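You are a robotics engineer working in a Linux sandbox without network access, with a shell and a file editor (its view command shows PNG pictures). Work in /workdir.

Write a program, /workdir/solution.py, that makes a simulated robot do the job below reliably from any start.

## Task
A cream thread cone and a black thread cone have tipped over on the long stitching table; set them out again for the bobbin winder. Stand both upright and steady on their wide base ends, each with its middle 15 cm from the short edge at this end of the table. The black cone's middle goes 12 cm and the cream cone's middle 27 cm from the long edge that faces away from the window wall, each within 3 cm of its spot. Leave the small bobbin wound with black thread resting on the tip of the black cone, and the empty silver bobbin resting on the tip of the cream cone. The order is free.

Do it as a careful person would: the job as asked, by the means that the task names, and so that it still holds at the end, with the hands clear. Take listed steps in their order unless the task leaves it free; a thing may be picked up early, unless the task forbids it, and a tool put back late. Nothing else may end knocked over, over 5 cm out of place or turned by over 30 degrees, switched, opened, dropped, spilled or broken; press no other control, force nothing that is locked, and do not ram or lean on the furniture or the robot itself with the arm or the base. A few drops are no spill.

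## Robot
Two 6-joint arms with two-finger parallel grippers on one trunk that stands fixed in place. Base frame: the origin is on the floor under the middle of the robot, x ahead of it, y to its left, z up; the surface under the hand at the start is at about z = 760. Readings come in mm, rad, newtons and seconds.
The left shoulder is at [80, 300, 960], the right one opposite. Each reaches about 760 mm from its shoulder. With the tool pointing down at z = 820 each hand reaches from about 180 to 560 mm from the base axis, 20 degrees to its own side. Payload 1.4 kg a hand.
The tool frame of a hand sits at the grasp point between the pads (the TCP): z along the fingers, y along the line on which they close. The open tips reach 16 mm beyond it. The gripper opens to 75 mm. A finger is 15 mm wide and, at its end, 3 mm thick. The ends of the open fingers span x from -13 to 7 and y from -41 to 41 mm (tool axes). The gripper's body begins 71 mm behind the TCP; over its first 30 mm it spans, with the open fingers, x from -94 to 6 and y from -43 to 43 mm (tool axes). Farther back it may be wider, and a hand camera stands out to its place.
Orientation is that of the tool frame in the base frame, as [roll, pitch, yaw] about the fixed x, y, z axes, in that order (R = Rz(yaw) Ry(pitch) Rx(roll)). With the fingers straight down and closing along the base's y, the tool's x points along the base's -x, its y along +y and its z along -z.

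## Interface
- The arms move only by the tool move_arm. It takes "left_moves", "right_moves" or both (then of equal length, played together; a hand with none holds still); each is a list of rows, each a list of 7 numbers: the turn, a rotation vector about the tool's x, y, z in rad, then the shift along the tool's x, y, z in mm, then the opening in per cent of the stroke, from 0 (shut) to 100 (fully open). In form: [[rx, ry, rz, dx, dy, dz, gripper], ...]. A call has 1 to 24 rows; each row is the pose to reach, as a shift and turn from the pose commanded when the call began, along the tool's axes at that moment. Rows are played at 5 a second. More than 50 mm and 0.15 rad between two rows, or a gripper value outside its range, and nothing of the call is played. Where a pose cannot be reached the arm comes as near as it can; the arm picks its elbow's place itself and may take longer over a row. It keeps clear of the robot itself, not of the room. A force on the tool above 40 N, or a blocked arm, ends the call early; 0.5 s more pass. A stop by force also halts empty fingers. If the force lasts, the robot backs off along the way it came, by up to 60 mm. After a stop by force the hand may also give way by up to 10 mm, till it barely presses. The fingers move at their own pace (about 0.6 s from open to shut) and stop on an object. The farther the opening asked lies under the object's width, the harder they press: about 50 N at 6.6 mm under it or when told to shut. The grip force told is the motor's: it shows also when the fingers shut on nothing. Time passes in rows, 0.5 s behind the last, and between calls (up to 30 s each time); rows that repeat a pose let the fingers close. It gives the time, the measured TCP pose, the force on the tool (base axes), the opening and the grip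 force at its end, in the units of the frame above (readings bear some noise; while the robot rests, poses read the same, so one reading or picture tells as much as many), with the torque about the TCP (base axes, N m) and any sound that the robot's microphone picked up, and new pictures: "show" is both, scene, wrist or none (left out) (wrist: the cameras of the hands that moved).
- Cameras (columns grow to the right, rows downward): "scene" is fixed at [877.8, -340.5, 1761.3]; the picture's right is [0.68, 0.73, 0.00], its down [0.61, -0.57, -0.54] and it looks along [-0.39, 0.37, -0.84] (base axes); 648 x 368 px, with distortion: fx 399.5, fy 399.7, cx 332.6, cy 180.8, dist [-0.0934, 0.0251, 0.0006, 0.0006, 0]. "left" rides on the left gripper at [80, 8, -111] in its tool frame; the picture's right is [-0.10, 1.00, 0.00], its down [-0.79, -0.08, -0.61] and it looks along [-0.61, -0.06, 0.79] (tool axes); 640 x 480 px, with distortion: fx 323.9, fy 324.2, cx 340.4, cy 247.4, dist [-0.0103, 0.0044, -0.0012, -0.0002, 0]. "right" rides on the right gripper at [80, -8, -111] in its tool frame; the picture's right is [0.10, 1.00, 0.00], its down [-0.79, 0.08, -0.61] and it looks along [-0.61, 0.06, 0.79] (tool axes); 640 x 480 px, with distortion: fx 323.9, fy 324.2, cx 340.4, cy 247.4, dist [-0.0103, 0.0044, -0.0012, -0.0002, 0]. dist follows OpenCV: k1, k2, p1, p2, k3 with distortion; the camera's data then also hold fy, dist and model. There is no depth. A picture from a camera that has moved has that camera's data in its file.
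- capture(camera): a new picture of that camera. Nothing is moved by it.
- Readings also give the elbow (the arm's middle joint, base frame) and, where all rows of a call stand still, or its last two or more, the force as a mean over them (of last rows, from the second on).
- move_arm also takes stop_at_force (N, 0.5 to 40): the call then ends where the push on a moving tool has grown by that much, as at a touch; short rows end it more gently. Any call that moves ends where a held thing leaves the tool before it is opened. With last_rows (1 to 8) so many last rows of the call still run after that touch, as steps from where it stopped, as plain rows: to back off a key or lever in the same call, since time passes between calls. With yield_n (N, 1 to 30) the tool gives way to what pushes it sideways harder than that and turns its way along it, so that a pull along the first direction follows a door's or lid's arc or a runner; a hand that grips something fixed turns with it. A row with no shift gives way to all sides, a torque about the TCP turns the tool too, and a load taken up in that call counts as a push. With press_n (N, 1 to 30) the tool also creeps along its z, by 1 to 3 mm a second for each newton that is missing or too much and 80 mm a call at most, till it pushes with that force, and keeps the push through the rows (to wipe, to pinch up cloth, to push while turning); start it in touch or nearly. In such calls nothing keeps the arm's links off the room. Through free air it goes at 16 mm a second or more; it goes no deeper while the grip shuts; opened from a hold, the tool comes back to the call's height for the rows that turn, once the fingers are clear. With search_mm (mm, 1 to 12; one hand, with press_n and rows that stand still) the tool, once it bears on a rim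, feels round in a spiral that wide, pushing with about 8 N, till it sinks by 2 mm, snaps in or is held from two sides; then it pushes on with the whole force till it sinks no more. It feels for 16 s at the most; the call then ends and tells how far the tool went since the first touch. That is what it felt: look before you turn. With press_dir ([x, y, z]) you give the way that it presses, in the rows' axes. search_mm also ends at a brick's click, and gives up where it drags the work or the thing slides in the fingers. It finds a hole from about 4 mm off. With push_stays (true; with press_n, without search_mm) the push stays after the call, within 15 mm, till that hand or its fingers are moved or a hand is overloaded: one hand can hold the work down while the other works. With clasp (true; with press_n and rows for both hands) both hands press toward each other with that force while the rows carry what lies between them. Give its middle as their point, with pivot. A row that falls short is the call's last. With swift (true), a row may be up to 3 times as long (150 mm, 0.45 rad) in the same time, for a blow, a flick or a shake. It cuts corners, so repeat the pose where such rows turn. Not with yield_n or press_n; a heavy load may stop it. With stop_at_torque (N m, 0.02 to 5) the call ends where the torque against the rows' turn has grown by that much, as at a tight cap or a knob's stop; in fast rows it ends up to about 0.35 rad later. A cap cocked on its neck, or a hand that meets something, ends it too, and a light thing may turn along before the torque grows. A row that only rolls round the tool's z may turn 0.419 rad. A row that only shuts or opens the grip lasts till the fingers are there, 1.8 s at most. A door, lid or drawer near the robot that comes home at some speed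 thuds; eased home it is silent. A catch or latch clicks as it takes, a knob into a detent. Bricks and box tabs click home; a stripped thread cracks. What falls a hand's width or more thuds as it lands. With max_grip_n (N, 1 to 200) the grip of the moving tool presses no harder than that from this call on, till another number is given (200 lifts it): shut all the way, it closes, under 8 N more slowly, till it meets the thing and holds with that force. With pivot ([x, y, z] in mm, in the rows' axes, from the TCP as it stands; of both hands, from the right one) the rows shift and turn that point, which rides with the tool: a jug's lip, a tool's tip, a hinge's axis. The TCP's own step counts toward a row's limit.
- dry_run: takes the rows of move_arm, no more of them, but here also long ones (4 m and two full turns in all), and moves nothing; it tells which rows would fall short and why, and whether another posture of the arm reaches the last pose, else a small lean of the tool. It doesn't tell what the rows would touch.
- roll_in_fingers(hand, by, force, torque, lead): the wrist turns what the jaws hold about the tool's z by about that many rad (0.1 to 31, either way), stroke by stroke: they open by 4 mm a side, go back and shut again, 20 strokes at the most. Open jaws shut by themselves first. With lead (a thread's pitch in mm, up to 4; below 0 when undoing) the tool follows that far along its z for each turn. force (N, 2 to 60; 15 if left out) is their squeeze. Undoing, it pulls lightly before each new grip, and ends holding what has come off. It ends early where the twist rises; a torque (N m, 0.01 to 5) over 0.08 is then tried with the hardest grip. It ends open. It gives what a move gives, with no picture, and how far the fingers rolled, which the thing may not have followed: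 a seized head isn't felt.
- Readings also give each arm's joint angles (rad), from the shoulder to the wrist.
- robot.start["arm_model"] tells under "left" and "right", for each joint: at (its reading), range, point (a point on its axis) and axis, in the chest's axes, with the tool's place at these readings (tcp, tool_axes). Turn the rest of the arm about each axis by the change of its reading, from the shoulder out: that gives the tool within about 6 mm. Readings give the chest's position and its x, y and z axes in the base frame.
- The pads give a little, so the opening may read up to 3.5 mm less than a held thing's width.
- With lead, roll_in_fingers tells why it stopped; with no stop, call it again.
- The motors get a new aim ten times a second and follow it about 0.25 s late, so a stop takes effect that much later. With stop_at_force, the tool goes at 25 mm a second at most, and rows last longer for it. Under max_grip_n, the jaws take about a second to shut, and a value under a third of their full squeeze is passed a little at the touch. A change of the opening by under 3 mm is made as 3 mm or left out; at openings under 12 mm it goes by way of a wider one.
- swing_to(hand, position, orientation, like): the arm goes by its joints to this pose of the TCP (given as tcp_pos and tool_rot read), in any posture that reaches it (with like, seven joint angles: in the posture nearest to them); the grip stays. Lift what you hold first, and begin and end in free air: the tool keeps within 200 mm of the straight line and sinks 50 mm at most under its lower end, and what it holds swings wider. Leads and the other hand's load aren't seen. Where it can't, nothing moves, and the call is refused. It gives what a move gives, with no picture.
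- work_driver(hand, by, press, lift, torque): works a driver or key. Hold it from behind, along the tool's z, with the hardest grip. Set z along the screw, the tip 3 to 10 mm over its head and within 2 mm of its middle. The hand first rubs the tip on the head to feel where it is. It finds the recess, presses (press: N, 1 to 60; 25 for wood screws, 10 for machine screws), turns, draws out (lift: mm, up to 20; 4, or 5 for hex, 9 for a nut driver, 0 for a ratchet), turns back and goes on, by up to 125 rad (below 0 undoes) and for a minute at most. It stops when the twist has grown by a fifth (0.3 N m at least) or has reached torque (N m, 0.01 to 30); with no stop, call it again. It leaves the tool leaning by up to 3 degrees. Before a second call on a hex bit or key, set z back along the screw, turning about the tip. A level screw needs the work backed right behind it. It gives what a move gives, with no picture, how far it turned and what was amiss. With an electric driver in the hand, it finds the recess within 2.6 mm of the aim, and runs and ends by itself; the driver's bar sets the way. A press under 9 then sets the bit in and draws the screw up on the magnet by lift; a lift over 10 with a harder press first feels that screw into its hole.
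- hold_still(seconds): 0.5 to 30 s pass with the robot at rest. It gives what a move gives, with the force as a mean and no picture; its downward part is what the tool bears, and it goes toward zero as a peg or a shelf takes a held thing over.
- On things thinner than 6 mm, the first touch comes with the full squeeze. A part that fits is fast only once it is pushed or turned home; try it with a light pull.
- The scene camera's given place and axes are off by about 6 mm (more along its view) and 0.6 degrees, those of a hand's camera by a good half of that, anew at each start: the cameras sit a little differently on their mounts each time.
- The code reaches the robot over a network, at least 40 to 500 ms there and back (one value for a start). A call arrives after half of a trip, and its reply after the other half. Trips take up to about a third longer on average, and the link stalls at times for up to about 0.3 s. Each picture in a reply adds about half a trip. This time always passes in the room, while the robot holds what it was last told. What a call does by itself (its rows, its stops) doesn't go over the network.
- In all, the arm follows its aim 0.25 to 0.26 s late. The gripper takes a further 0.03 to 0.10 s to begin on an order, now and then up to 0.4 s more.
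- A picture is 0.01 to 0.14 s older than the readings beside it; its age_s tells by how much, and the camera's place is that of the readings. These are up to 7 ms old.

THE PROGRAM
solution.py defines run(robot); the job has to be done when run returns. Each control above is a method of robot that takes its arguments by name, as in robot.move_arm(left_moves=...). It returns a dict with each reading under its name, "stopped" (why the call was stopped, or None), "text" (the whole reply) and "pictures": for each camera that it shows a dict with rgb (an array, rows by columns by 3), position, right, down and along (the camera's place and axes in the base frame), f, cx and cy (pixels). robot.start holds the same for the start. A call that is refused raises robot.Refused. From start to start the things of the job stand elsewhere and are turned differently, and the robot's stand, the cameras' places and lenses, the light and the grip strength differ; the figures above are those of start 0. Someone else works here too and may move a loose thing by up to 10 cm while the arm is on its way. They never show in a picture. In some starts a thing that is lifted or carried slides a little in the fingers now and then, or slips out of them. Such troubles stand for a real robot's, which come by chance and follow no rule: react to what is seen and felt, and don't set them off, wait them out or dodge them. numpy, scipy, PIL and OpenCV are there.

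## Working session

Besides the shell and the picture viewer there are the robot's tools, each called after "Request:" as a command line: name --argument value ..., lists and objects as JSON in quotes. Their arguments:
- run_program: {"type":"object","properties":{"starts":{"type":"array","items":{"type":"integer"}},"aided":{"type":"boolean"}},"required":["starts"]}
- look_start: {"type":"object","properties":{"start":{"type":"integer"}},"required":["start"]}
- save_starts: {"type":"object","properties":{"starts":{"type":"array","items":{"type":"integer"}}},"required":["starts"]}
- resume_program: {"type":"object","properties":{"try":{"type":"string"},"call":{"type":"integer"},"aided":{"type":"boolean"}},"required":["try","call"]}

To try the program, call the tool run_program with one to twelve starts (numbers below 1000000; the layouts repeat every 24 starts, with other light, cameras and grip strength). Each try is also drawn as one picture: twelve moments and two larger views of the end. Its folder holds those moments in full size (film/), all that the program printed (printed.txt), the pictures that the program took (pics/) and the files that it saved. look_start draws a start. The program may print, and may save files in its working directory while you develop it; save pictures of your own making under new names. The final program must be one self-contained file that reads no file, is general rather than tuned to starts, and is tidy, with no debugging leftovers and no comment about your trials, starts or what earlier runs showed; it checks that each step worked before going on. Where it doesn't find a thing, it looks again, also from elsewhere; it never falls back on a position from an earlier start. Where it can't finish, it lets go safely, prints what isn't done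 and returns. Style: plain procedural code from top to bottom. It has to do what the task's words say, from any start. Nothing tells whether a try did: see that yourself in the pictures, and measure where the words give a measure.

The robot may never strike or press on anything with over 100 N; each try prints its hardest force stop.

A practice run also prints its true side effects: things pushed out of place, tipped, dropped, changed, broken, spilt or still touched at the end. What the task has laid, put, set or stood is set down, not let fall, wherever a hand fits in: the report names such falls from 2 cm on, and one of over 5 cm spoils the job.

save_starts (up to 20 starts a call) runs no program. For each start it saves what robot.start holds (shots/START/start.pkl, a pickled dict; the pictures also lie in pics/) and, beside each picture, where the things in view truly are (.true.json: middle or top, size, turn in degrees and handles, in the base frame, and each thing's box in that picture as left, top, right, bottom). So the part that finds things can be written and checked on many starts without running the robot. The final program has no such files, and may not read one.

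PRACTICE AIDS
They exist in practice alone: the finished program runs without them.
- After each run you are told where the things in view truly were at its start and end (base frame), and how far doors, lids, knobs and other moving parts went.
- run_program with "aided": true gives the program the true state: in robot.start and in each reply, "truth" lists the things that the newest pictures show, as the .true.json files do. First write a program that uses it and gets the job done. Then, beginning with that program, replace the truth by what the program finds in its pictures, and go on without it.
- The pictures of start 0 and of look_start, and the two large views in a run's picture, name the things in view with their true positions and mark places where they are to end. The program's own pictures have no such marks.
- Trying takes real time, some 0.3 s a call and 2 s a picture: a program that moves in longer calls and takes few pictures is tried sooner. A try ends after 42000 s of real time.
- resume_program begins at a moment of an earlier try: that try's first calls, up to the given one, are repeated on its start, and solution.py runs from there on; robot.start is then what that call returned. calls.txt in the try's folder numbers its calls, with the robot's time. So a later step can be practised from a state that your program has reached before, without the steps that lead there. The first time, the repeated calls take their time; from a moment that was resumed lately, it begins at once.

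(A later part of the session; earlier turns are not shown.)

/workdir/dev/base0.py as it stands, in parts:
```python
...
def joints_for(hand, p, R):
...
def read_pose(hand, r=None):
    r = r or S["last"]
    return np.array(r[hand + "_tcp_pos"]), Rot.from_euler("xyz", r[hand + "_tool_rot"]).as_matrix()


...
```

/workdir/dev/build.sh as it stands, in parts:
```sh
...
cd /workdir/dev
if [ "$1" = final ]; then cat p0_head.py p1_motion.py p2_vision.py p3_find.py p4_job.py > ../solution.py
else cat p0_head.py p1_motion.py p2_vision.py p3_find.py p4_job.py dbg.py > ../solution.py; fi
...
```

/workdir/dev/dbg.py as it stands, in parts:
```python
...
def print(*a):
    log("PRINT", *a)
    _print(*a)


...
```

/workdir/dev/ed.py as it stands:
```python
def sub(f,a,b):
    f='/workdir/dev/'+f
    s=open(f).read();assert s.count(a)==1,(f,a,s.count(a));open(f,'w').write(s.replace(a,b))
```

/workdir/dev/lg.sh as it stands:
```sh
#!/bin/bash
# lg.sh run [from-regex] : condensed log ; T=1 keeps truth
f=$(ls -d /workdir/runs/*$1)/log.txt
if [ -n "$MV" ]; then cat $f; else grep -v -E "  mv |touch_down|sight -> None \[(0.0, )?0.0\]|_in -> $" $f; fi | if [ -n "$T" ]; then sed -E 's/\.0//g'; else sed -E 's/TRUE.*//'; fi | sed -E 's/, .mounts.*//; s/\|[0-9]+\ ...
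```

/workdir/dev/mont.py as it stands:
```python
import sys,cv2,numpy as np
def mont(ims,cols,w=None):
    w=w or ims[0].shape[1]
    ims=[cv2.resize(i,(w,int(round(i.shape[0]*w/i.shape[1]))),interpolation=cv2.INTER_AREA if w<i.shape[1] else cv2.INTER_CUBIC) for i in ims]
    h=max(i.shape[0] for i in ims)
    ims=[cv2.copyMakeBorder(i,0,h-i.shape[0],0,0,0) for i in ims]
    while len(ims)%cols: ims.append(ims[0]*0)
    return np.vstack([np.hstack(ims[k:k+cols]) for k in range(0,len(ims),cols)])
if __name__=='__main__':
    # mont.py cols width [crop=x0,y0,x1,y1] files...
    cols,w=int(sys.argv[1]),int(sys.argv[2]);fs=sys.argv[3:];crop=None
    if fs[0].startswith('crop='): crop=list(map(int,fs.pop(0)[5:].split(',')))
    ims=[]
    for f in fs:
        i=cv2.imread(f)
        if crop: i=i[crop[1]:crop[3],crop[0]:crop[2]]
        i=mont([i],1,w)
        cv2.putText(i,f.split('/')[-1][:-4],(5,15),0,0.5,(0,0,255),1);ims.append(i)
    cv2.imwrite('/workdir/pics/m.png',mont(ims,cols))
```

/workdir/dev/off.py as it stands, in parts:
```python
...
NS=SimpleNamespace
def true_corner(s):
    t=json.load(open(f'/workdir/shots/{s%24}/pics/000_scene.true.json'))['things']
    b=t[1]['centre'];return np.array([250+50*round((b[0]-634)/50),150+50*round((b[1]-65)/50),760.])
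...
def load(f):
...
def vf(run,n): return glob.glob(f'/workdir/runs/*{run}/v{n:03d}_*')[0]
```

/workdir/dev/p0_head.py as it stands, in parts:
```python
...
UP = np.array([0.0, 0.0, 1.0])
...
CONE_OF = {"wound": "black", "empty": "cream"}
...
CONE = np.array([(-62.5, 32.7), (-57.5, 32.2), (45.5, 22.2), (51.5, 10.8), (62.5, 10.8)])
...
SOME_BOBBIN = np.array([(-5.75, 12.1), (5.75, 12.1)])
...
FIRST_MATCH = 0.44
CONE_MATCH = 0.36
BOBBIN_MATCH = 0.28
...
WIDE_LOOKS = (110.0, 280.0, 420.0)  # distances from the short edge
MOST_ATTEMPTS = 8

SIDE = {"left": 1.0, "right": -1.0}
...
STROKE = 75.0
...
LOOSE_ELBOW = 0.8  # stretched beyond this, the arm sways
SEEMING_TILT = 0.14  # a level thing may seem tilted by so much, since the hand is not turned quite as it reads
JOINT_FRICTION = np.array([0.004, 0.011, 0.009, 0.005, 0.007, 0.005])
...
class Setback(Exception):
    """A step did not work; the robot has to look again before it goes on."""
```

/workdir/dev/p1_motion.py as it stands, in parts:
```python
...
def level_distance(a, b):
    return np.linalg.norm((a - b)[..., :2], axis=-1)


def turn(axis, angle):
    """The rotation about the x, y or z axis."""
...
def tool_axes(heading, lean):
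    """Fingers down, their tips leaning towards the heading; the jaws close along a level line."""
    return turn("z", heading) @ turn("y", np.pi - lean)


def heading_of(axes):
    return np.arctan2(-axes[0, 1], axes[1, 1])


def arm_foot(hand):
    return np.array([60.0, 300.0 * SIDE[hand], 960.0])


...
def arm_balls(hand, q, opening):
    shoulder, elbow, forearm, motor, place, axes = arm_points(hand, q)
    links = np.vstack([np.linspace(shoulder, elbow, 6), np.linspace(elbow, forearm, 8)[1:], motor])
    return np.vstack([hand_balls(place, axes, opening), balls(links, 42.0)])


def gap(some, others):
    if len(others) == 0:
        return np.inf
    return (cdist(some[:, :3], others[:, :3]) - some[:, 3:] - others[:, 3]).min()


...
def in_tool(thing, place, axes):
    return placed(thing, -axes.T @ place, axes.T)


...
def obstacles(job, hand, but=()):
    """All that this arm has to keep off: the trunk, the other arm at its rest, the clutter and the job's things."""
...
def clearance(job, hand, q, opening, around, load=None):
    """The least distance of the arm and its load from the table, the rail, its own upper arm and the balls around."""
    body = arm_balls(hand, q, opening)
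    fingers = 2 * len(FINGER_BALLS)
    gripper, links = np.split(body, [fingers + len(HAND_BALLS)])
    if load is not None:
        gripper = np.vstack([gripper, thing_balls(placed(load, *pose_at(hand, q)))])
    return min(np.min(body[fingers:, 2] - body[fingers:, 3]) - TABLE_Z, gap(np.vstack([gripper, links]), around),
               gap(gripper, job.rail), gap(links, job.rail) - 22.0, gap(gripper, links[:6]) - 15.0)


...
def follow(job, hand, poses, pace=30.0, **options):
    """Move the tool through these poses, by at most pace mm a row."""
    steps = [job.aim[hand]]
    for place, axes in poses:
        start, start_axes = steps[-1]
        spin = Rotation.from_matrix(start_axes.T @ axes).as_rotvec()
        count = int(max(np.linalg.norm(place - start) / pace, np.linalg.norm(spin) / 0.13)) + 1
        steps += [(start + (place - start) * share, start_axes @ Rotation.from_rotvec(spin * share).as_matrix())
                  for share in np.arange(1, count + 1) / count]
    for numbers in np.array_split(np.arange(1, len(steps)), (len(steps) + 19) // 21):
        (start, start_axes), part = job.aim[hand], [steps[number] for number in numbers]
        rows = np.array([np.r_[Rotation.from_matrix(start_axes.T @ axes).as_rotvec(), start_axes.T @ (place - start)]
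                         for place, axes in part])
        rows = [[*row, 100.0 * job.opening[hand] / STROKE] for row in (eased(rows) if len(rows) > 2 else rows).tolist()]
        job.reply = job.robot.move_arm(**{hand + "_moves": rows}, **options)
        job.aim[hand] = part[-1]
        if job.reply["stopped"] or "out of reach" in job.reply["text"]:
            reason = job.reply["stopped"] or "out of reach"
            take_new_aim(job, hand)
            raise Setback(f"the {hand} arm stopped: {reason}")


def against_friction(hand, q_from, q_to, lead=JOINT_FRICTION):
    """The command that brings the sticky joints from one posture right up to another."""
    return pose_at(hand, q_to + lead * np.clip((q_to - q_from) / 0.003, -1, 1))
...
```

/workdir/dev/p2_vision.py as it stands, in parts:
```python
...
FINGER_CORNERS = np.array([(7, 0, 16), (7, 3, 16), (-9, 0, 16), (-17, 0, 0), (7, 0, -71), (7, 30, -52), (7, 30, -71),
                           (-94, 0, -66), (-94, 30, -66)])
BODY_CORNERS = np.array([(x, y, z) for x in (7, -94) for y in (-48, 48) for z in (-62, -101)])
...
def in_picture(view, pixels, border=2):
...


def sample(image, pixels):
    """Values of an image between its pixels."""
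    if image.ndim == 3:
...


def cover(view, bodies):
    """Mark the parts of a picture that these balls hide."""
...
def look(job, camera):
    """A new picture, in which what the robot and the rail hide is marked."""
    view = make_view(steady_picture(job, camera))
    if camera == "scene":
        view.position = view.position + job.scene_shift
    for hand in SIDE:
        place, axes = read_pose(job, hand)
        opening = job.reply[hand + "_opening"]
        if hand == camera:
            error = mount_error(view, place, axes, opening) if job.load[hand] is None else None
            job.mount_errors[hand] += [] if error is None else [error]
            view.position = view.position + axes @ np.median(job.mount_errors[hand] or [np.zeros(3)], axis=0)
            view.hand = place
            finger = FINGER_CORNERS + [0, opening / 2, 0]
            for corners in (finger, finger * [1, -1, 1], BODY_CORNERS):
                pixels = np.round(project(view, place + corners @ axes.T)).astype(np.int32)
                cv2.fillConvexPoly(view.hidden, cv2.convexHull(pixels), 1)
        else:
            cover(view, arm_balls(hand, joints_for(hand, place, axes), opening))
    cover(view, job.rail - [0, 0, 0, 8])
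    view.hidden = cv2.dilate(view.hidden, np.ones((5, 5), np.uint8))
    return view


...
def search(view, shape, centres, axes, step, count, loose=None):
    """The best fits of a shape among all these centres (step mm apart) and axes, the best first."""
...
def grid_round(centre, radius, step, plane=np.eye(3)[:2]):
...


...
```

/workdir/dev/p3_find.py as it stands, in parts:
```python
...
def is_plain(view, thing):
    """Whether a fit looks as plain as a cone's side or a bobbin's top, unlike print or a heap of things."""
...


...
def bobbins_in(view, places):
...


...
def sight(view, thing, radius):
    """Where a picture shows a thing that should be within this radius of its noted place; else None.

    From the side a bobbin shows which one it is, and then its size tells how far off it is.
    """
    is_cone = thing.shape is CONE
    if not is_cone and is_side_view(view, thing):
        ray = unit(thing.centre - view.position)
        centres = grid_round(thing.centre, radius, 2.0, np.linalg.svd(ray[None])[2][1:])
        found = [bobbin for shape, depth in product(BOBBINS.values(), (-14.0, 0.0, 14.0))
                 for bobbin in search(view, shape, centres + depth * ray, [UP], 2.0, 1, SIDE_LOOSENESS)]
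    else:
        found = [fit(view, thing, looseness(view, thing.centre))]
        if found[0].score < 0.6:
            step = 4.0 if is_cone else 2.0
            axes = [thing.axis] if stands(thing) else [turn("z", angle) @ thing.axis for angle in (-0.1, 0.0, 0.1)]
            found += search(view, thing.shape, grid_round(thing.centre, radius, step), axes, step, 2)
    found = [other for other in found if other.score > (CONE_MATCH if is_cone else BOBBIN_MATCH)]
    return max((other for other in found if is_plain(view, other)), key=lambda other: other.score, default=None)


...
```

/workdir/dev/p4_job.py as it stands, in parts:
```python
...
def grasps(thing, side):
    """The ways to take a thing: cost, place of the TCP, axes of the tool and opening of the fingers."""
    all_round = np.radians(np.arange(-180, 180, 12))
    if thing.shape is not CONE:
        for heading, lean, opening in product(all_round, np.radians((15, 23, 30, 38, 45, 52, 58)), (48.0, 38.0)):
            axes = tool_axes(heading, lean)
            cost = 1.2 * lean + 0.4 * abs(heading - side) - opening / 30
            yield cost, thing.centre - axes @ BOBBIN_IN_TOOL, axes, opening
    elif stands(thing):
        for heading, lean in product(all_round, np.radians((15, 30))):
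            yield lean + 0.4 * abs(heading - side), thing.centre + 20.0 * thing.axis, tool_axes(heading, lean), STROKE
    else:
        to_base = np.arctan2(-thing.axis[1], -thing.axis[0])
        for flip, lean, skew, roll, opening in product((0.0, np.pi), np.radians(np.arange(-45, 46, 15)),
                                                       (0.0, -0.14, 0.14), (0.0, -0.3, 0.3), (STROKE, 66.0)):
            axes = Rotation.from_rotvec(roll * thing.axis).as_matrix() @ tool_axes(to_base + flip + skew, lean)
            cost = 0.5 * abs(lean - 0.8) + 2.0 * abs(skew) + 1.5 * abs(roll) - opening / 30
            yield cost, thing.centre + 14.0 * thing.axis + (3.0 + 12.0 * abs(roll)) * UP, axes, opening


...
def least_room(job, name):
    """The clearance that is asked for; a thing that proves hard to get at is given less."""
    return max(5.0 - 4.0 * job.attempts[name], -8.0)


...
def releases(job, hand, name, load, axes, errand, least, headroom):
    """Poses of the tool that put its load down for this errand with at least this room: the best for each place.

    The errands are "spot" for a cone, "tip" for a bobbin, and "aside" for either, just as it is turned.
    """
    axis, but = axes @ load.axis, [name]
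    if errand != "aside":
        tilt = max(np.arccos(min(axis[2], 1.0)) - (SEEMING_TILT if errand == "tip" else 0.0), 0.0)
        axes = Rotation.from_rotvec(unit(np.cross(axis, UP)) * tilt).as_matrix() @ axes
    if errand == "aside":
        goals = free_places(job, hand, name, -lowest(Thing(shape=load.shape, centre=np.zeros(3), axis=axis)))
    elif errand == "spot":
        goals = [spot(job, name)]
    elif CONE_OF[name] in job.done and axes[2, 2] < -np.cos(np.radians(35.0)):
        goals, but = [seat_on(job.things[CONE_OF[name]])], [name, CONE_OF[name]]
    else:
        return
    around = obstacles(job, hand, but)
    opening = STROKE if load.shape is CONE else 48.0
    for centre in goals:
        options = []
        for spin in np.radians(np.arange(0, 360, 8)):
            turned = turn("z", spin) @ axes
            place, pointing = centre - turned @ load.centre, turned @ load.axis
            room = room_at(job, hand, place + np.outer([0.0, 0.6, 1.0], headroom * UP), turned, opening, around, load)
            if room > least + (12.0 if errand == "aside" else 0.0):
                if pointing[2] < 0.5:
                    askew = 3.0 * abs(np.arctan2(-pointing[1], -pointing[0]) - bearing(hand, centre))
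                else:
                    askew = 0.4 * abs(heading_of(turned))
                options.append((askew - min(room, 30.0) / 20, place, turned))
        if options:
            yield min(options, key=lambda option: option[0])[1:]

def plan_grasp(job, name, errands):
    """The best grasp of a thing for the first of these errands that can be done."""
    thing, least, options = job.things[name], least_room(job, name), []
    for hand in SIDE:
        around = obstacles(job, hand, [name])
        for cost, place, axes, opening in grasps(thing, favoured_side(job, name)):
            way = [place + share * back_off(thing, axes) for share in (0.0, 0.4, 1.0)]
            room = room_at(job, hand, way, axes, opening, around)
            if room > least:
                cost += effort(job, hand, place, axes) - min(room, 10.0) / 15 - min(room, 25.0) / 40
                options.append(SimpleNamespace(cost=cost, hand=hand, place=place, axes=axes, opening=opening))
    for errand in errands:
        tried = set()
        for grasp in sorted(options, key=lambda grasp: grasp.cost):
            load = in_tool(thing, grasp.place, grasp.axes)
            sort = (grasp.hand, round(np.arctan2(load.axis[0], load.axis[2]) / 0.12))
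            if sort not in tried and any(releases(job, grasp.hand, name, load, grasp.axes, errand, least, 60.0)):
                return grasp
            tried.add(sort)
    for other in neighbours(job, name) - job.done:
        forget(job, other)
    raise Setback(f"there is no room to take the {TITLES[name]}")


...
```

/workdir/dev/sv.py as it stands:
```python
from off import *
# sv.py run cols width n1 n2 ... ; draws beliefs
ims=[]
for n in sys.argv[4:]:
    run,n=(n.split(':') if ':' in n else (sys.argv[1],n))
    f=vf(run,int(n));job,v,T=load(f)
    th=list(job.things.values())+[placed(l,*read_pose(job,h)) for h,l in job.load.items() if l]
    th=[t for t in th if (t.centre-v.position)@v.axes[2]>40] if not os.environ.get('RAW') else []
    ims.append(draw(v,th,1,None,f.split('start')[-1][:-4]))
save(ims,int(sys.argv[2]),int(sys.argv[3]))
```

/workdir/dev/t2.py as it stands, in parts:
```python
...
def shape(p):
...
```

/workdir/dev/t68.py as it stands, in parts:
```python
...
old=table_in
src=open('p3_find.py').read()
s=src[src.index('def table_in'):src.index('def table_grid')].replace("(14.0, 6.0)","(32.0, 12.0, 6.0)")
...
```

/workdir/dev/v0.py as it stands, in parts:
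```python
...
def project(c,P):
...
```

View /workdir/runs/020_start153/film.png

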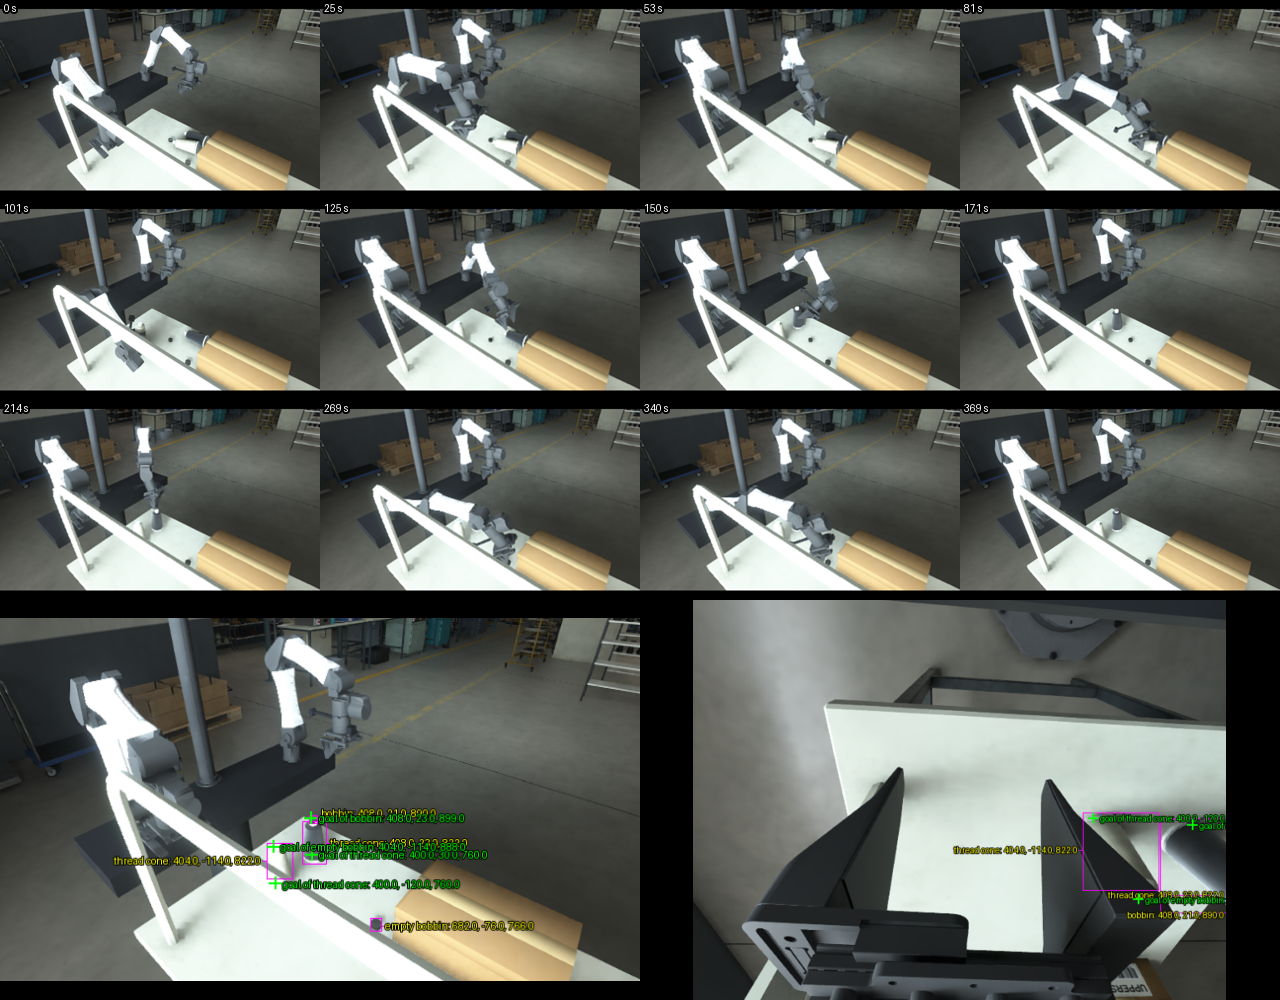

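```bash
cd /workdir/dev; export OMP_NUM_THREADS=1 OPENBLAS_NUM_THREADS=1; MV=1 W=200 ./lg.sh 020_start153 '^.234' 2>/dev/null | head -75; python3 sv.py 020_start153 3 520 40 42 43 44 47 53
```

```text
[234]       mv left 1 at [401.4  23.7 939.9] defl [-1.3  1.3 -8.5] F [-0.1, 0.1, -0.8] q2 1.50 op 47.9 0.1 
[234] check_bobbin === wound left
[234]   LOOK 38 left check_bobbin [4] 
[234] sight -> (0.45 [405.5  24.3 823.2] ax [  2   1 100]) moved [-0.7 -0.9  0.8]
[234] bobbin_on_tip -> (0.60 [406.9  23.4 891.3] ax [  2   1 100]) off [-0.2 -1.3 -0.1]
[234] attend_to === empty
[234] pick_up === empty ['tip', 'aside']
[234] PRINT Setback: there is no room to take the empty bobbin.
[234] recover === 
[234] attend_to === empty
[234] hunt === empty
[241]       mv left 16 at [249.4 302.3 939.6] defl [ 2.9  0.7 -0.6] F [2.6, -0.7, 0.7] q2 2.11 op 47.9 0.0 
[246]       mv right 18 at [531.3 -62.1 929.7] defl [-2.9 -2.4  1.1] F [-4.5, -2.6, -0.4] q2 1.55 op 74.5 0.1 
[246]   LOOK 39 right hunt [2] 
[246] sight -> None [0.0]
[246] sight -> None [0.0, 0.0]
[246] bobbins_in -> 
[246] take_in -> ([], 'clutter', 0
[250]       mv right 8 at [ 547.  -184.9  981.5] defl [-0.5  1.6  4.2] F [4.0, 2.2, 2.9] q2 1.10 op 74.5 0.1 
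[250]   LOOK 40 right hunt [1] 
[250] sight -> None [0.0]
[250] sight -> None [0.0, 0.0]
[250] bobbins_in -> (0.79 [705.2 -68.8 796. ] ax [ -5   0 100])
[250] take_in -> (['empty'], 'clutter', 3
[250] pick_up === empty ['tip', 'aside']
[250] PRINT Setback: there is no room to take the empty bobbin.
[250] recover === 
[250] attend_to === empty
[250] hunt === empty
[255]       mv right 8 at [ 574.2 -104.1  920.8] defl [-0.1 -1.4 -8.1] F [5.5, 1.9, 0.4] q2 1.42 op 74.5 0.0 
[255]   LOOK 41 right hunt [2] 
[255] sight -> None [0.0]
[255] sight -> None [0.0, 0.0]
[255] bobbins_in -> (0.74 [690.2 -60.7 802.2] ax [ -8  -1 100])
[255] take_in -> (['empty'], 'clutter', 2
[255] pick_up === empty ['tip', 'aside']
[255] plan_grasp -> empty ['tip', 'aside'] right cost 0.43 [683.7 -63.5 810.7] head 24 lean 45 op 48.0 room 11
[259]       mv right 5 at [ 607.6 -107.3  903.1] defl [-0.9  2.7  5. ] F [-5.8, -1.5, -0.9] q2 1.31 op 74.5 0.0 
[259]   LOOK 42 right hover_over [2] 
[259] sight -> None [0.0]
[259] sight -> None [0.0, 0.0]
[259] bobbins_in -> (0.73 [689.4 -68.3 797.9] ax [ -9  -1 100])
[259] take_in -> (['empty'], 'clutter', 2
[259] plan_grasp -> empty ['tip', 'aside'] right cost -0.27 [683.  -71.2 806.3] head 24 lean 45 op 48.0 room 18
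[264]       mv right 8 at [672.3 -75.3 843.6] defl [-0.7 -1.6 -0.5] F [-13.1, -4.8, -0.7] q2 0.72 op 47.6 0.0 
[266]   LOOK 43 right hover_over [95, 23] 
[266] sight -> (0.70 [687.  -61.7 792.6] ax [-12  -1  99]) moved [-2.4  6.6 -5.3]
[269]       mv right 1 at [678.2 -65.5 824.3] defl [ 0.9 -1.2  7.3] F [-9.4, -3.9, 0.3] q2 0.67 op 47.6 0.1 
[270]       mv right 1 at [671.6 -70.  805.1] defl [-1.8 -2.6 -3.6] F [-15.6, -6.0, -0.3] q2 0.70 op 47.6 0.0 
[271]       mv right 1 at [675.  -66.6 819.1] defl [-3.5 -2.2 -9.3] F [-6.4, -2.4, -1.6] q2 0.67 op 47.6 0.2 
[271]   LOOK 44 right reach_round [1] 
[271] sight -> (0.71 [693.2 -57.1 789.1] ax [-12   0  99]) moved [ 6.1  4.5 -3.5]
[271] touch_down === right
[276]       mv right 1 at [684.1 -62.2 800.7] defl [-2.  -1.8 -4.8] F [0.4, -0.1, 0.3] q2 0.56 op 47.6 0.1 ('EXTRA', {'stops so far': '1, the hardest at 40 N'})
[276] PRINT Setback: the right arm stopped: stopped in row 9 (right hand): the force on the tool passed its limit at 40 N (the readings are from after the stop); the commanded pose is now the measured
[276] recover === 
[278]       mv right 1 at [672.5 -66.5 851.3] defl [ -1.6  -0.6 -12.2] F [0.7, 0.4, -2.5] q2 0.60 op 47.6 0.0 ('EXTRA', {'stops so far': '1, the hardest at 40 N'})
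[278] attend_to === empty
[278] pick_up === empty ['tip', 'aside']
[278] PRINT Setback: there is no room to take the empty bobbin.
[278] recover === 
[281]       mv right 1 at [659.7 -71.9 910.6] defl [ -0.6  -0.8 -10.3] F [-5.4, -1.7, -3.1] q2 0.59 op 47.6 0.0 ('EXTRA', {'stops so far': '1, the hardest at 40 N'})
[281] attend_to === empty
[281] hunt === empty
[285]       mv right 11 at [556.8 -94.1 928.9] defl [ 1.1 -1.2 -4.1] F [9.6, 3.2, 0.7] q2 1.49 op 74.5 0.0 ('EXTRA', {'stops so far': '1, the hardest at 40 N'})
[288]   LOOK 45 right hunt [139, 150, 3] 
[288] sight -> None [0.0]
[288] sight -> None [0.0, 0.0]
[288] bobbins_in -> (0.74 [691.3 -59.  804.1] ax [ -8  -2 100])
[288] take_in -> (['empty'], 'clutter', 0
[288] pick_up === empty ['tip', 'aside']
[288] plan_grasp -> empty ['tip', 'aside'] right cost 0.67 [684.9 -61.9 812.6] head 24 lean 45 op 48.0 room 9
[292]       mv right 5 at [ 609.  -105.9  903.5] defl [-0.3  2.2  6.8] F [-4.3, -0.4, 0.4] q2 1.29 op 74.5 0.1 ('EXTRA', {'stops so far': '1, the hardest at 40 N'})
[292]   LOOK 46 right hover_over [2] 
[292] sight -> None [0.0]
```

View /workdir/pics/m.png

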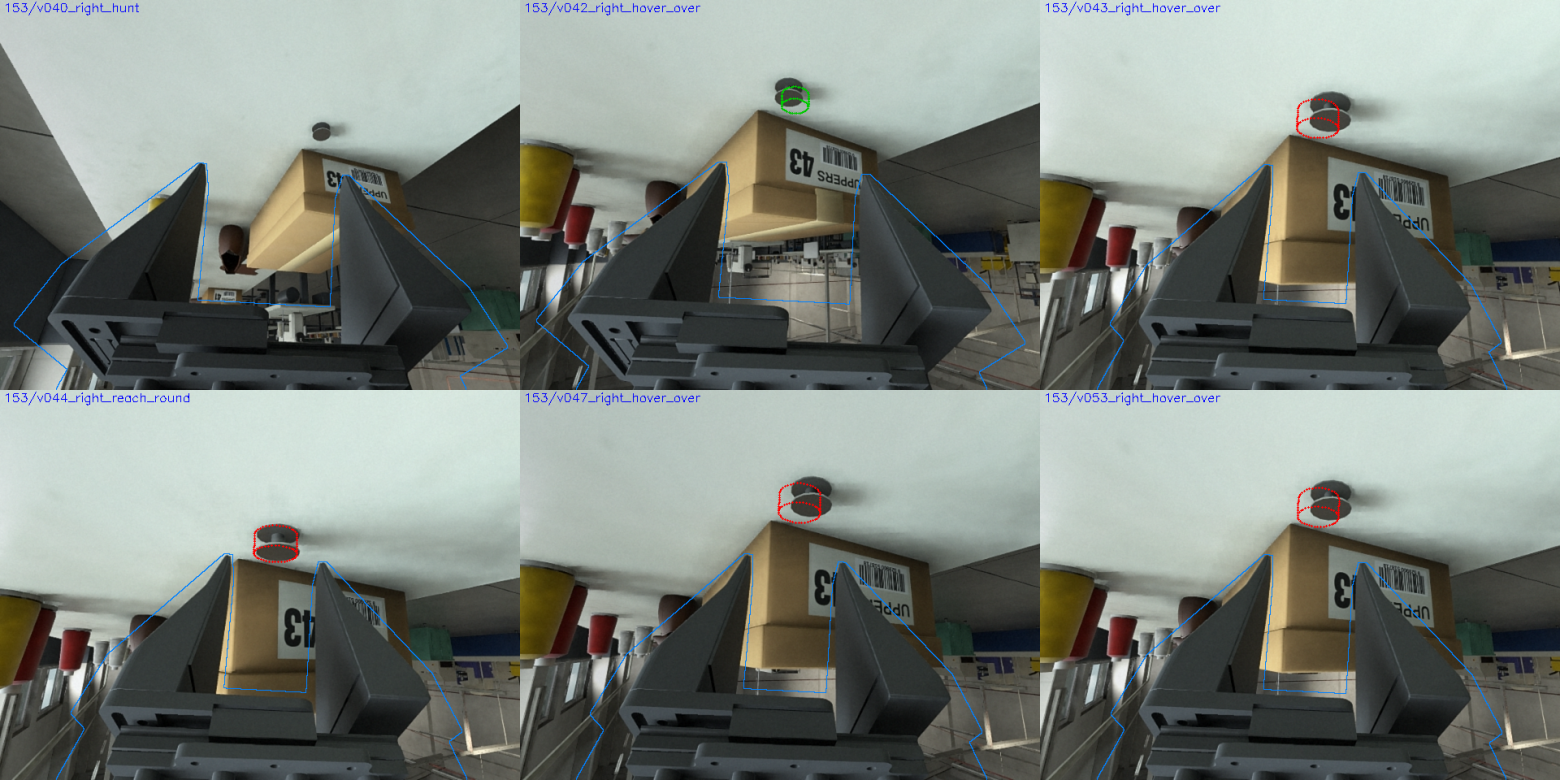

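```bash
cd /workdir/dev; export OMP_NUM_THREADS=1 OPENBLAS_NUM_THREADS=1; cat >> off.py <<'EOF'
def remask(job,v,hand):
    v.hidden[:]=0
    for h in SIDE:
        place,axes=read_pose(job,h);opening=job.reply[h+'_opening']
        if h==hand:
            finger = FINGER_CORNERS + [0, opening / 2, 0]
            for corners in (finger, finger * [1, -1, 1], BODY_CORNERS):
                cv2.fillConvexPoly(v.hidden, cv2.convexHull(np.round(project(v, place + corners @ axes.T)).astype(np.int32)), 1)
        else: cover(v, arm_balls(h, joints_for(h, place, axes), opening))
    v.hidden = cv2.dilate(v.hidden, np.ones((5, 5), np.uint8))
EOF
cat > t71.py <<'EOF'
from off import *
out=[];cnt={}
for f in sorted(glob.glob('/workdir/runs/0[12]*/v*right*.pkl')):
    d=pickle.load(open(f,'rb'));s=int(f.split('start')[1].split('/')[0].split('_')[0])
    post=true_corner(s)+[100,-557,6]
    v=NS(**d['view']);v.rgb=np.zeros((480,640,3))
    if np.linalg.norm(post-v.position)>420 or (post-v.position)@v.axes[2]<70 or not in_picture(v,project(v,post),10): continue
    cnt[s]=cnt.get(s,0)+1
    if cnt[s]>5 and s!=141: continue
    job,v,T=load(f)
    try: remask(job,v,'right')
    except Exception as e: continue
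    if sample(v.hidden,project(v,post)[None])[0]: continue
    r=search(v,SOME_BOBBIN,grid_round(post,45.,2.5),[UP],2.5,3)
    r=[x for x in r if is_plain(v,x)]
    B=[np.array(t['centre']) for t in T if 'bobbin' in t['name']]
    if r: out.append((r[0].score,f.split('start')[1][:9],(r[0].centre-post).round(),round(min([level_distance(b,r[0].centre) for b in B]+[999]))))
for o in sorted(out,key=lambda o:-o[0])[:60]: print('%.2f'%o[0],*o[1:])
print(len(out))
EOF
timeout 570 python3 t71.py
```

```text
0.57 141/v084_ [-33.  51.  13.] 2
0.57 141/v053_ [ -8. -22.  -0.] 77
0.56 141/v083_ [-34.  45.  10.] 7
0.56 141/v055_ [-33.  50.  12.] 2
0.55 141/v049_ [-35.  46.  12.] 7
0.52 141/v044_ [-35.  47.  16.] 6
0.51 141/v056_ [  1. -46.  -1.] 102
0.50 141/v054_ [-35.  45.  12.] 7
0.49 141/v064_ [  2. -47.  -1.] 104
0.44 141/v059_ [-12. -20.  -2.] 74
0.43 141/v070_ [-12. -20.  -2.] 73
0.40 141/v061_ [-13. -19.  -2.] 72
0.40 141/v091_ [-13. -18.  -2.] 72
0.39 141/v052_ [ 4. 10. -6.] 54
0.38 161/v051_ [25. -5.  0.] 181
0.38 123/v043_ [ 13. -33.   1.] 205
0.38 123/v049_ [ 13. -33.   1.] 205
0.38 123/v051_ [ 14. -32.   2.] 205
0.38 123/v047_ [ 13. -32.   2.] 205
0.38 100/v068_ [20.  9.  3.] 277
0.37 141/v085_ [-6. 13. 10.] 46
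0.37 141/v086_ [-5. 16.  7.] 43
0.36 127/v010_ [-8. 24.  5.] 141
0.36 141/v045_ [-1. 11.  3.] 50
0.35 141/v057_ [-5. 14.  7.] 45
0.35 98/v036_r [33. 13.  1.] 127
0.35 144/v049_ [-20. -45.  -5.] 213
0.35 141/v046_ [-8. 16. 11.] 42
0.35 141/v081_ [-7. 16.  9.] 42
0.35 141/v073_ [-7. 15.  8.] 43
0.35 141/v065_ [-7. 15.  8.] 43
0.35 141/v072_ [-7. 14. 11.] 44
0.34 141/v071_ [-0. 15.  6.] 47
0.34 141/v042_ [ 4. 12. 18.] 64
0.34 125/v073_ [ 12. -24.   2.] 153
0.33 141/v063_ [-0. 13.  4.] 49
0.33 141/v080_ [-6. 12. -1.] 46
0.33 141/v079_ [-0. 14.  5.] 48
0.33 141/v047_ [-4. 15.  7.] 45
0.32 141/v048_ [ 21. -23.  -5.] 91
0.32 141/v087_ [-6. 17.  5.] 42
0.32 141/v050_ [-1. 12.  4.] 49
0.32 55/v006_r [  2.  10. -19.] 210
0.32 141/v066_ [-5. 15.  5.] 44
0.32 98/v061_r [13. 14.  8.] 113
0.32 141/v082_ [-5. 15.  5.] 44
0.32 57/v006_r [ 8. 48. 14.] 388
0.31 141/v074_ [-5. 15.  5.] 45
0.31 66/v006_r [-0. 11. -1.] 306
0.31 140/v040_ [-9.  9. -1.] 92
0.31 141/v051_ [-5. 14.  9.] 45
0.31 136/v061_ [ 5. 32.  9.] 210
0.31 141/v058_ [-7. 17.  6.] 42
0.31 141/v068_ [-5. 13.  4.] 46
0.30 136/v060_ [ 7. 32. 10.] 210
0.30 141/v060_ [-5. 13.  4.] 46
0.30 141/v088_ [-5. 14.  4.] 45
0.30 141/v077_ [-4. 13.  4.] 47
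0.30 98/v063_r [13. -9.  2.] 131
0.30 141/v078_ [-5. 14.  4.] 46
108
```

```bash
cd /workdir/dev; export OMP_NUM_THREADS=1 OPENBLAS_NUM_THREADS=1; rm -rf old3; mkdir old3; cp p?_*.py old3/; cat > e.py <<'EOF'
from ed import sub
sub('p2_vision.py','''        view.position = view.position + job.scene_shift
''','''        view.position = view.position + job.scene_shift
        cover(view, job.rail - [0, 0, 0, 8])
''')
sub('p2_vision.py','''    cover(view, job.rail - [0, 0, 0, 8])
    view.hidden = cv2.dilate''','''    view.hidden = cv2.dilate''')
sub('p3_find.py','''    found = [other for other in found if other.score > (CONE_MATCH if is_cone else BOBBIN_MATCH)]
    return max((other for other in found if is_plain(view, other)), key=lambda other: other.score, default=None)
''','''    for other in sorted(found, key=lambda other: -other.score):
        doubt = np.interp(level_distance(other.centre, thing.centre), (15.0, 55.0), (BOBBIN_MATCH, FIRST_MATCH))
        if other.score > (CONE_MATCH if is_cone else doubt) and is_plain(view, other):
            return other
    return None
''')
sub('p1_motion.py','''gap(gripper, job.rail), gap(links, job.rail) - 22.0, gap(gripper, links[:6]) - 15.0)''',
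'''gap(gripper, job.rail), 3.0 * (gap(links, job.rail) - ELBOW_BERTH), gap(gripper, links[:6]) - 15.0)''')
sub('p1_motion.py','''            raise Setback(f"the {hand} arm stopped: {reason}")
''','''            raise Setback(f"the {hand} arm stopped: {reason}")
        if "leant on" in job.reply["text"]:
            job.rail = job.rail + [0, 0, 0, 2.0]
            raise Setback(f"the {hand} arm touches something")
''')
sub('p0_head.py','''SEEMING_TILT =''','''ELBOW_BERTH = 31.0  # the elbow is wider than the links; the rail gets this much more room from them
SEEMING_TILT =''')
sub('p4_job.py','''    all_round = np.radians(np.arange(-180, 180, 12))
    if thing.shape is not CONE:
        for heading, lean, opening in product(all_round, np.radians((15, 23, 30, 38, 45, 52, 58)), (48.0, 38.0)):
            axes = tool_axes(heading, lean)
''','''    all_round = np.radians(np.arange(-180, 180, 8))
    if thing.shape is not CONE:
        table_tilt = Rotation.from_rotvec(np.cross(UP, thing.axis)).as_matrix()
        for heading, lean, opening in product(all_round, np.radians((15, 23, 30, 38, 45, 49)), (48.0, 38.0)):
            axes = table_tilt @ tool_axes(heading, lean)
''')
sub('p4_job.py','''    The errands are "spot" for a cone, "tip" for a bobbin, and "aside" for either, just as it is turned.
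    """
    axis, but = axes @ load.axis, [name]
    if errand != "aside":
''','''    The errands are "spot" for a cone, "tip" for a bobbin, and "aside" for either, much as it is turned.
    """
    if load.shape is not CONE:
        axes = axes @ turn("y", max(lean_of(axes) - np.radians(45.0), 0.0))  # keeps the camera off the table
    axis, but = axes @ load.axis, [name]
    if errand != "aside":
''')
sub('p4_job.py','''axes[2, 2] < -np.cos(np.radians(35.0)):''','''lean_of(axes) < np.radians(35.0):''')
sub('p4_job.py','''    around = obstacles(job, hand, but)
    opening = STROKE''','''    around = obstacles(job, hand, but) + [0, 0, 0, 12.0 if errand == "aside" else 0.0]
    opening = STROKE''')
sub('p4_job.py','''if room > least + (12.0 if errand == "aside" else 0.0):''','''if room > least:''')
sub('p1_motion.py','''def arm_foot(hand):''','''def lean_of(axes):
    return np.arccos(np.clip(-axes[2, 2], -1.0, 1.0))


def arm_foot(hand):''')
sub('p4_job.py','''    """The best grasp of a thing for the first of these errands that can be done."""''','''    """The best grasp of a thing for the first of these errands that can be done, with ample room if there is."""''')
sub('p4_job.py','''                options.append(SimpleNamespace(cost=cost, hand=hand, place=place, axes=axes, opening=opening))
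    for errand in errands:
        tried = set()
        for grasp in sorted(options, key=lambda grasp: grasp.cost):
''','''                options.append(SimpleNamespace(cost=cost, room=room, hand=hand, place=place, axes=axes, opening=opening))
    for least, errand in product(sorted({AMPLE_ROOM, least}, reverse=True), errands):
        tried = set()
        for grasp in sorted((grasp for grasp in options if grasp.room > least), key=lambda grasp: grasp.cost):
''')
sub('p4_job.py','''max(5.0 - 4.0 * job.attempts[name], -8.0)''','''max(AMPLE_ROOM - 4.0 * job.attempts[name], -8.0)''')
sub('p0_head.py','''MOST_ATTEMPTS = 8''','''AMPLE_ROOM = 5.0
MOST_ATTEMPTS = 8''')
EOF
python3 e.py; awk 'length>120{print FILENAME": "FNR}' p?_*.py
cat > t72.py <<'EOF'
from off import *
for run,n,name,att in (('020_start141',46,'empty',0),('020_start141',46,'empty',4),('020_start141',42,'empty',0),('020_start145',47,'empty',0),('020_start145',47,'empty',1),('020_start145',47,'empty',3),('020_start145',31,'wound',0),('020_start153',43,'empty',0),('020_start153',44,'empty',0),('020_start153',44,'empty',2),('019_start138',46,'wound',0),('019_start137',37,'wound',0),('018_start121',41,'empty',0)):
    job,v,T=load(vf(run,n));job.attempts[name]=att;t=time.time()
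    if name not in job.things: name=[k for k in CONE_OF if k in job.things][0]
    th=job.things[name]
    try:
        g=plan_grasp(job,name,['tip','aside'])
        q=joints_for(g.hand,g.place,g.axes)
        print(run,n,att,th.centre,(th.axis*100).round(),g.hand,'cost %.2f head %.0f lean %.0f room %.0f q2 %.2f'%(g.cost,np.degrees(heading_of(g.axes)),np.degrees(lean_of(g.axes)),g.room,q[2]),'tip' if any(releases(job,g.hand,name,in_tool(th,g.place,g.axes),g.axes,'tip',-8,60.)) else 'aside','%.1fs'%(time.time()-t))
    except Setback as e: print(run,n,att,th.centre,e)
for n in (42,44,46,47,48,51,52,53,58,59):
    job,v,T=load(vf('020_start141',n));remask(job,v,'right')
    r=sight(v,job.things['empty'],20.) if 'empty' in job.things else None
    print(n,r and (round(r.score,2),r.centre,r.shape.shape),[(round(b.score,2),b.centre) for b in bobbins_in(v,grid_round(np.array([330,-310,760.]),80,2.5))])
EOF
python3 t72.py
```

```text
p4_job.py: 101
020_start141 46 0 [ 318.5 -309.2  774.6] [  1.   0. 100.] right cost -1.26 head -60 lean 45 room 20 q2 2.60 aside 0.3s
020_start141 46 4 [ 318.5 -309.2  774.6] [  1.   0. 100.] right cost -1.02 head -60 lean 45 room 20 q2 2.60 aside 0.2s
020_start141 42 0 [ 373.2 -283.2  788.4] [ -1.   3. 100.] right cost -0.78 head -92 lean 32 room 7 q2 2.04 tip 0.3s
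020_start145 47 0 [ 702.7 -281.1  769.3] there is no room to take the empty bobbin
020_start145 47 1 [ 702.7 -281.1  769.3] there is no room to take the empty bobbin
020_start145 47 3 [ 702.7 -281.1  769.3] [  1.   3. 100.] right cost 0.08 head -36 lean 50 room 0 q2 0.74 aside 0.1s
020_start145 31 0 [ 650.1 -236.7  769.2] [ -3.   3. 100.] right cost -1.51 head -28 lean 32 room 16 q2 0.76 tip 0.2s
020_start153 43 0 [689.4 -68.3 797.9] [ -9.  -1. 100.] right cost -1.60 head 20 lean 50 room 17 q2 0.91 aside 0.1s
020_start153 44 0 [687.  -61.7 792.6] [-12.  -1.  99.] right cost -1.64 head 12 lean 52 room 17 q2 0.94 aside 0.2s
020_start153 44 2 [687.  -61.7 792.6] [-12.  -1.  99.] right cost -1.36 head 12 lean 52 room 17 q2 0.94 aside 0.2s
019_start138 46 0 [654.4 101.2 744.9] [  4.  -1. 100.] left cost -0.42 head 4 lean 36 room 7 q2 0.62 aside 0.2s
019_start137 37 0 [ 518.  -289.1  761. ] [ -4.   1. 100.] right cost -2.52 head 12 lean 17 room 40 q2 1.54 tip 0.3s
018_start121 41 0 [ 650.8 -236.9  771.1] [  3.   2. 100.] right cost -1.69 head -4 lean 29 room 15 q2 0.77 tip 0.2s
42 (np.float64(0.57), array([ 364.8, -275.4,  784.8]), (2, 2)) [(np.float64(0.56), array([ 366. , -279.6,  780.6]))]
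44 None [(np.float64(0.52), array([ 314.9, -310.2,  782.2]))]
46 (np.float64(0.57), array([ 312.9, -304. ,  773.7]), (2, 2)) [(np.float64(0.58), array([ 313.4, -304.7,  773.1]))]
47 (np.float64(0.46), array([ 312.3, -299.2,  773.1]), (2, 2)) [(np.float64(0.46), array([ 314.3, -302.4,  771.3]))]
48 (np.float64(0.55), array([ 318.3, -307.1,  768. ]), (6, 2)) [(np.float64(0.61), array([ 345.6, -385.6,  764.2]))]
51 (np.float64(0.5), array([ 312.6, -301.7,  774.9]), (2, 2)) [(np.float64(0.49), array([ 313.7, -303.5,  773.7]))]
52 (np.float64(0.59), array([ 318.3, -305.5,  770.1]), (6, 2)) [(np.float64(0.62), array([ 346.6, -385.6,  766. ]))]
53 (np.float64(0.63), array([ 318.3, -305.8,  769.3]), (6, 2)) [(np.float64(0.56), array([ 342.9, -380.5,  765.3])), (np.float64(0.48), array([ 314.2, -300.1,  770.7]))]
58 (np.float64(0.47), array([ 312.7, -301.6,  770. ]), (2, 2)) [(np.float64(0.46), array([ 313.4, -302.6,  769.4]))]
59 (np.float64(0.45), array([ 312.7, -303.1,  770.1]), (2, 2)) [(np.float64(0.44), array([ 338.4, -377.9,  763.7])), (np.float64(0.46), array([ 312.6, -302.9,  770.1]))]
```

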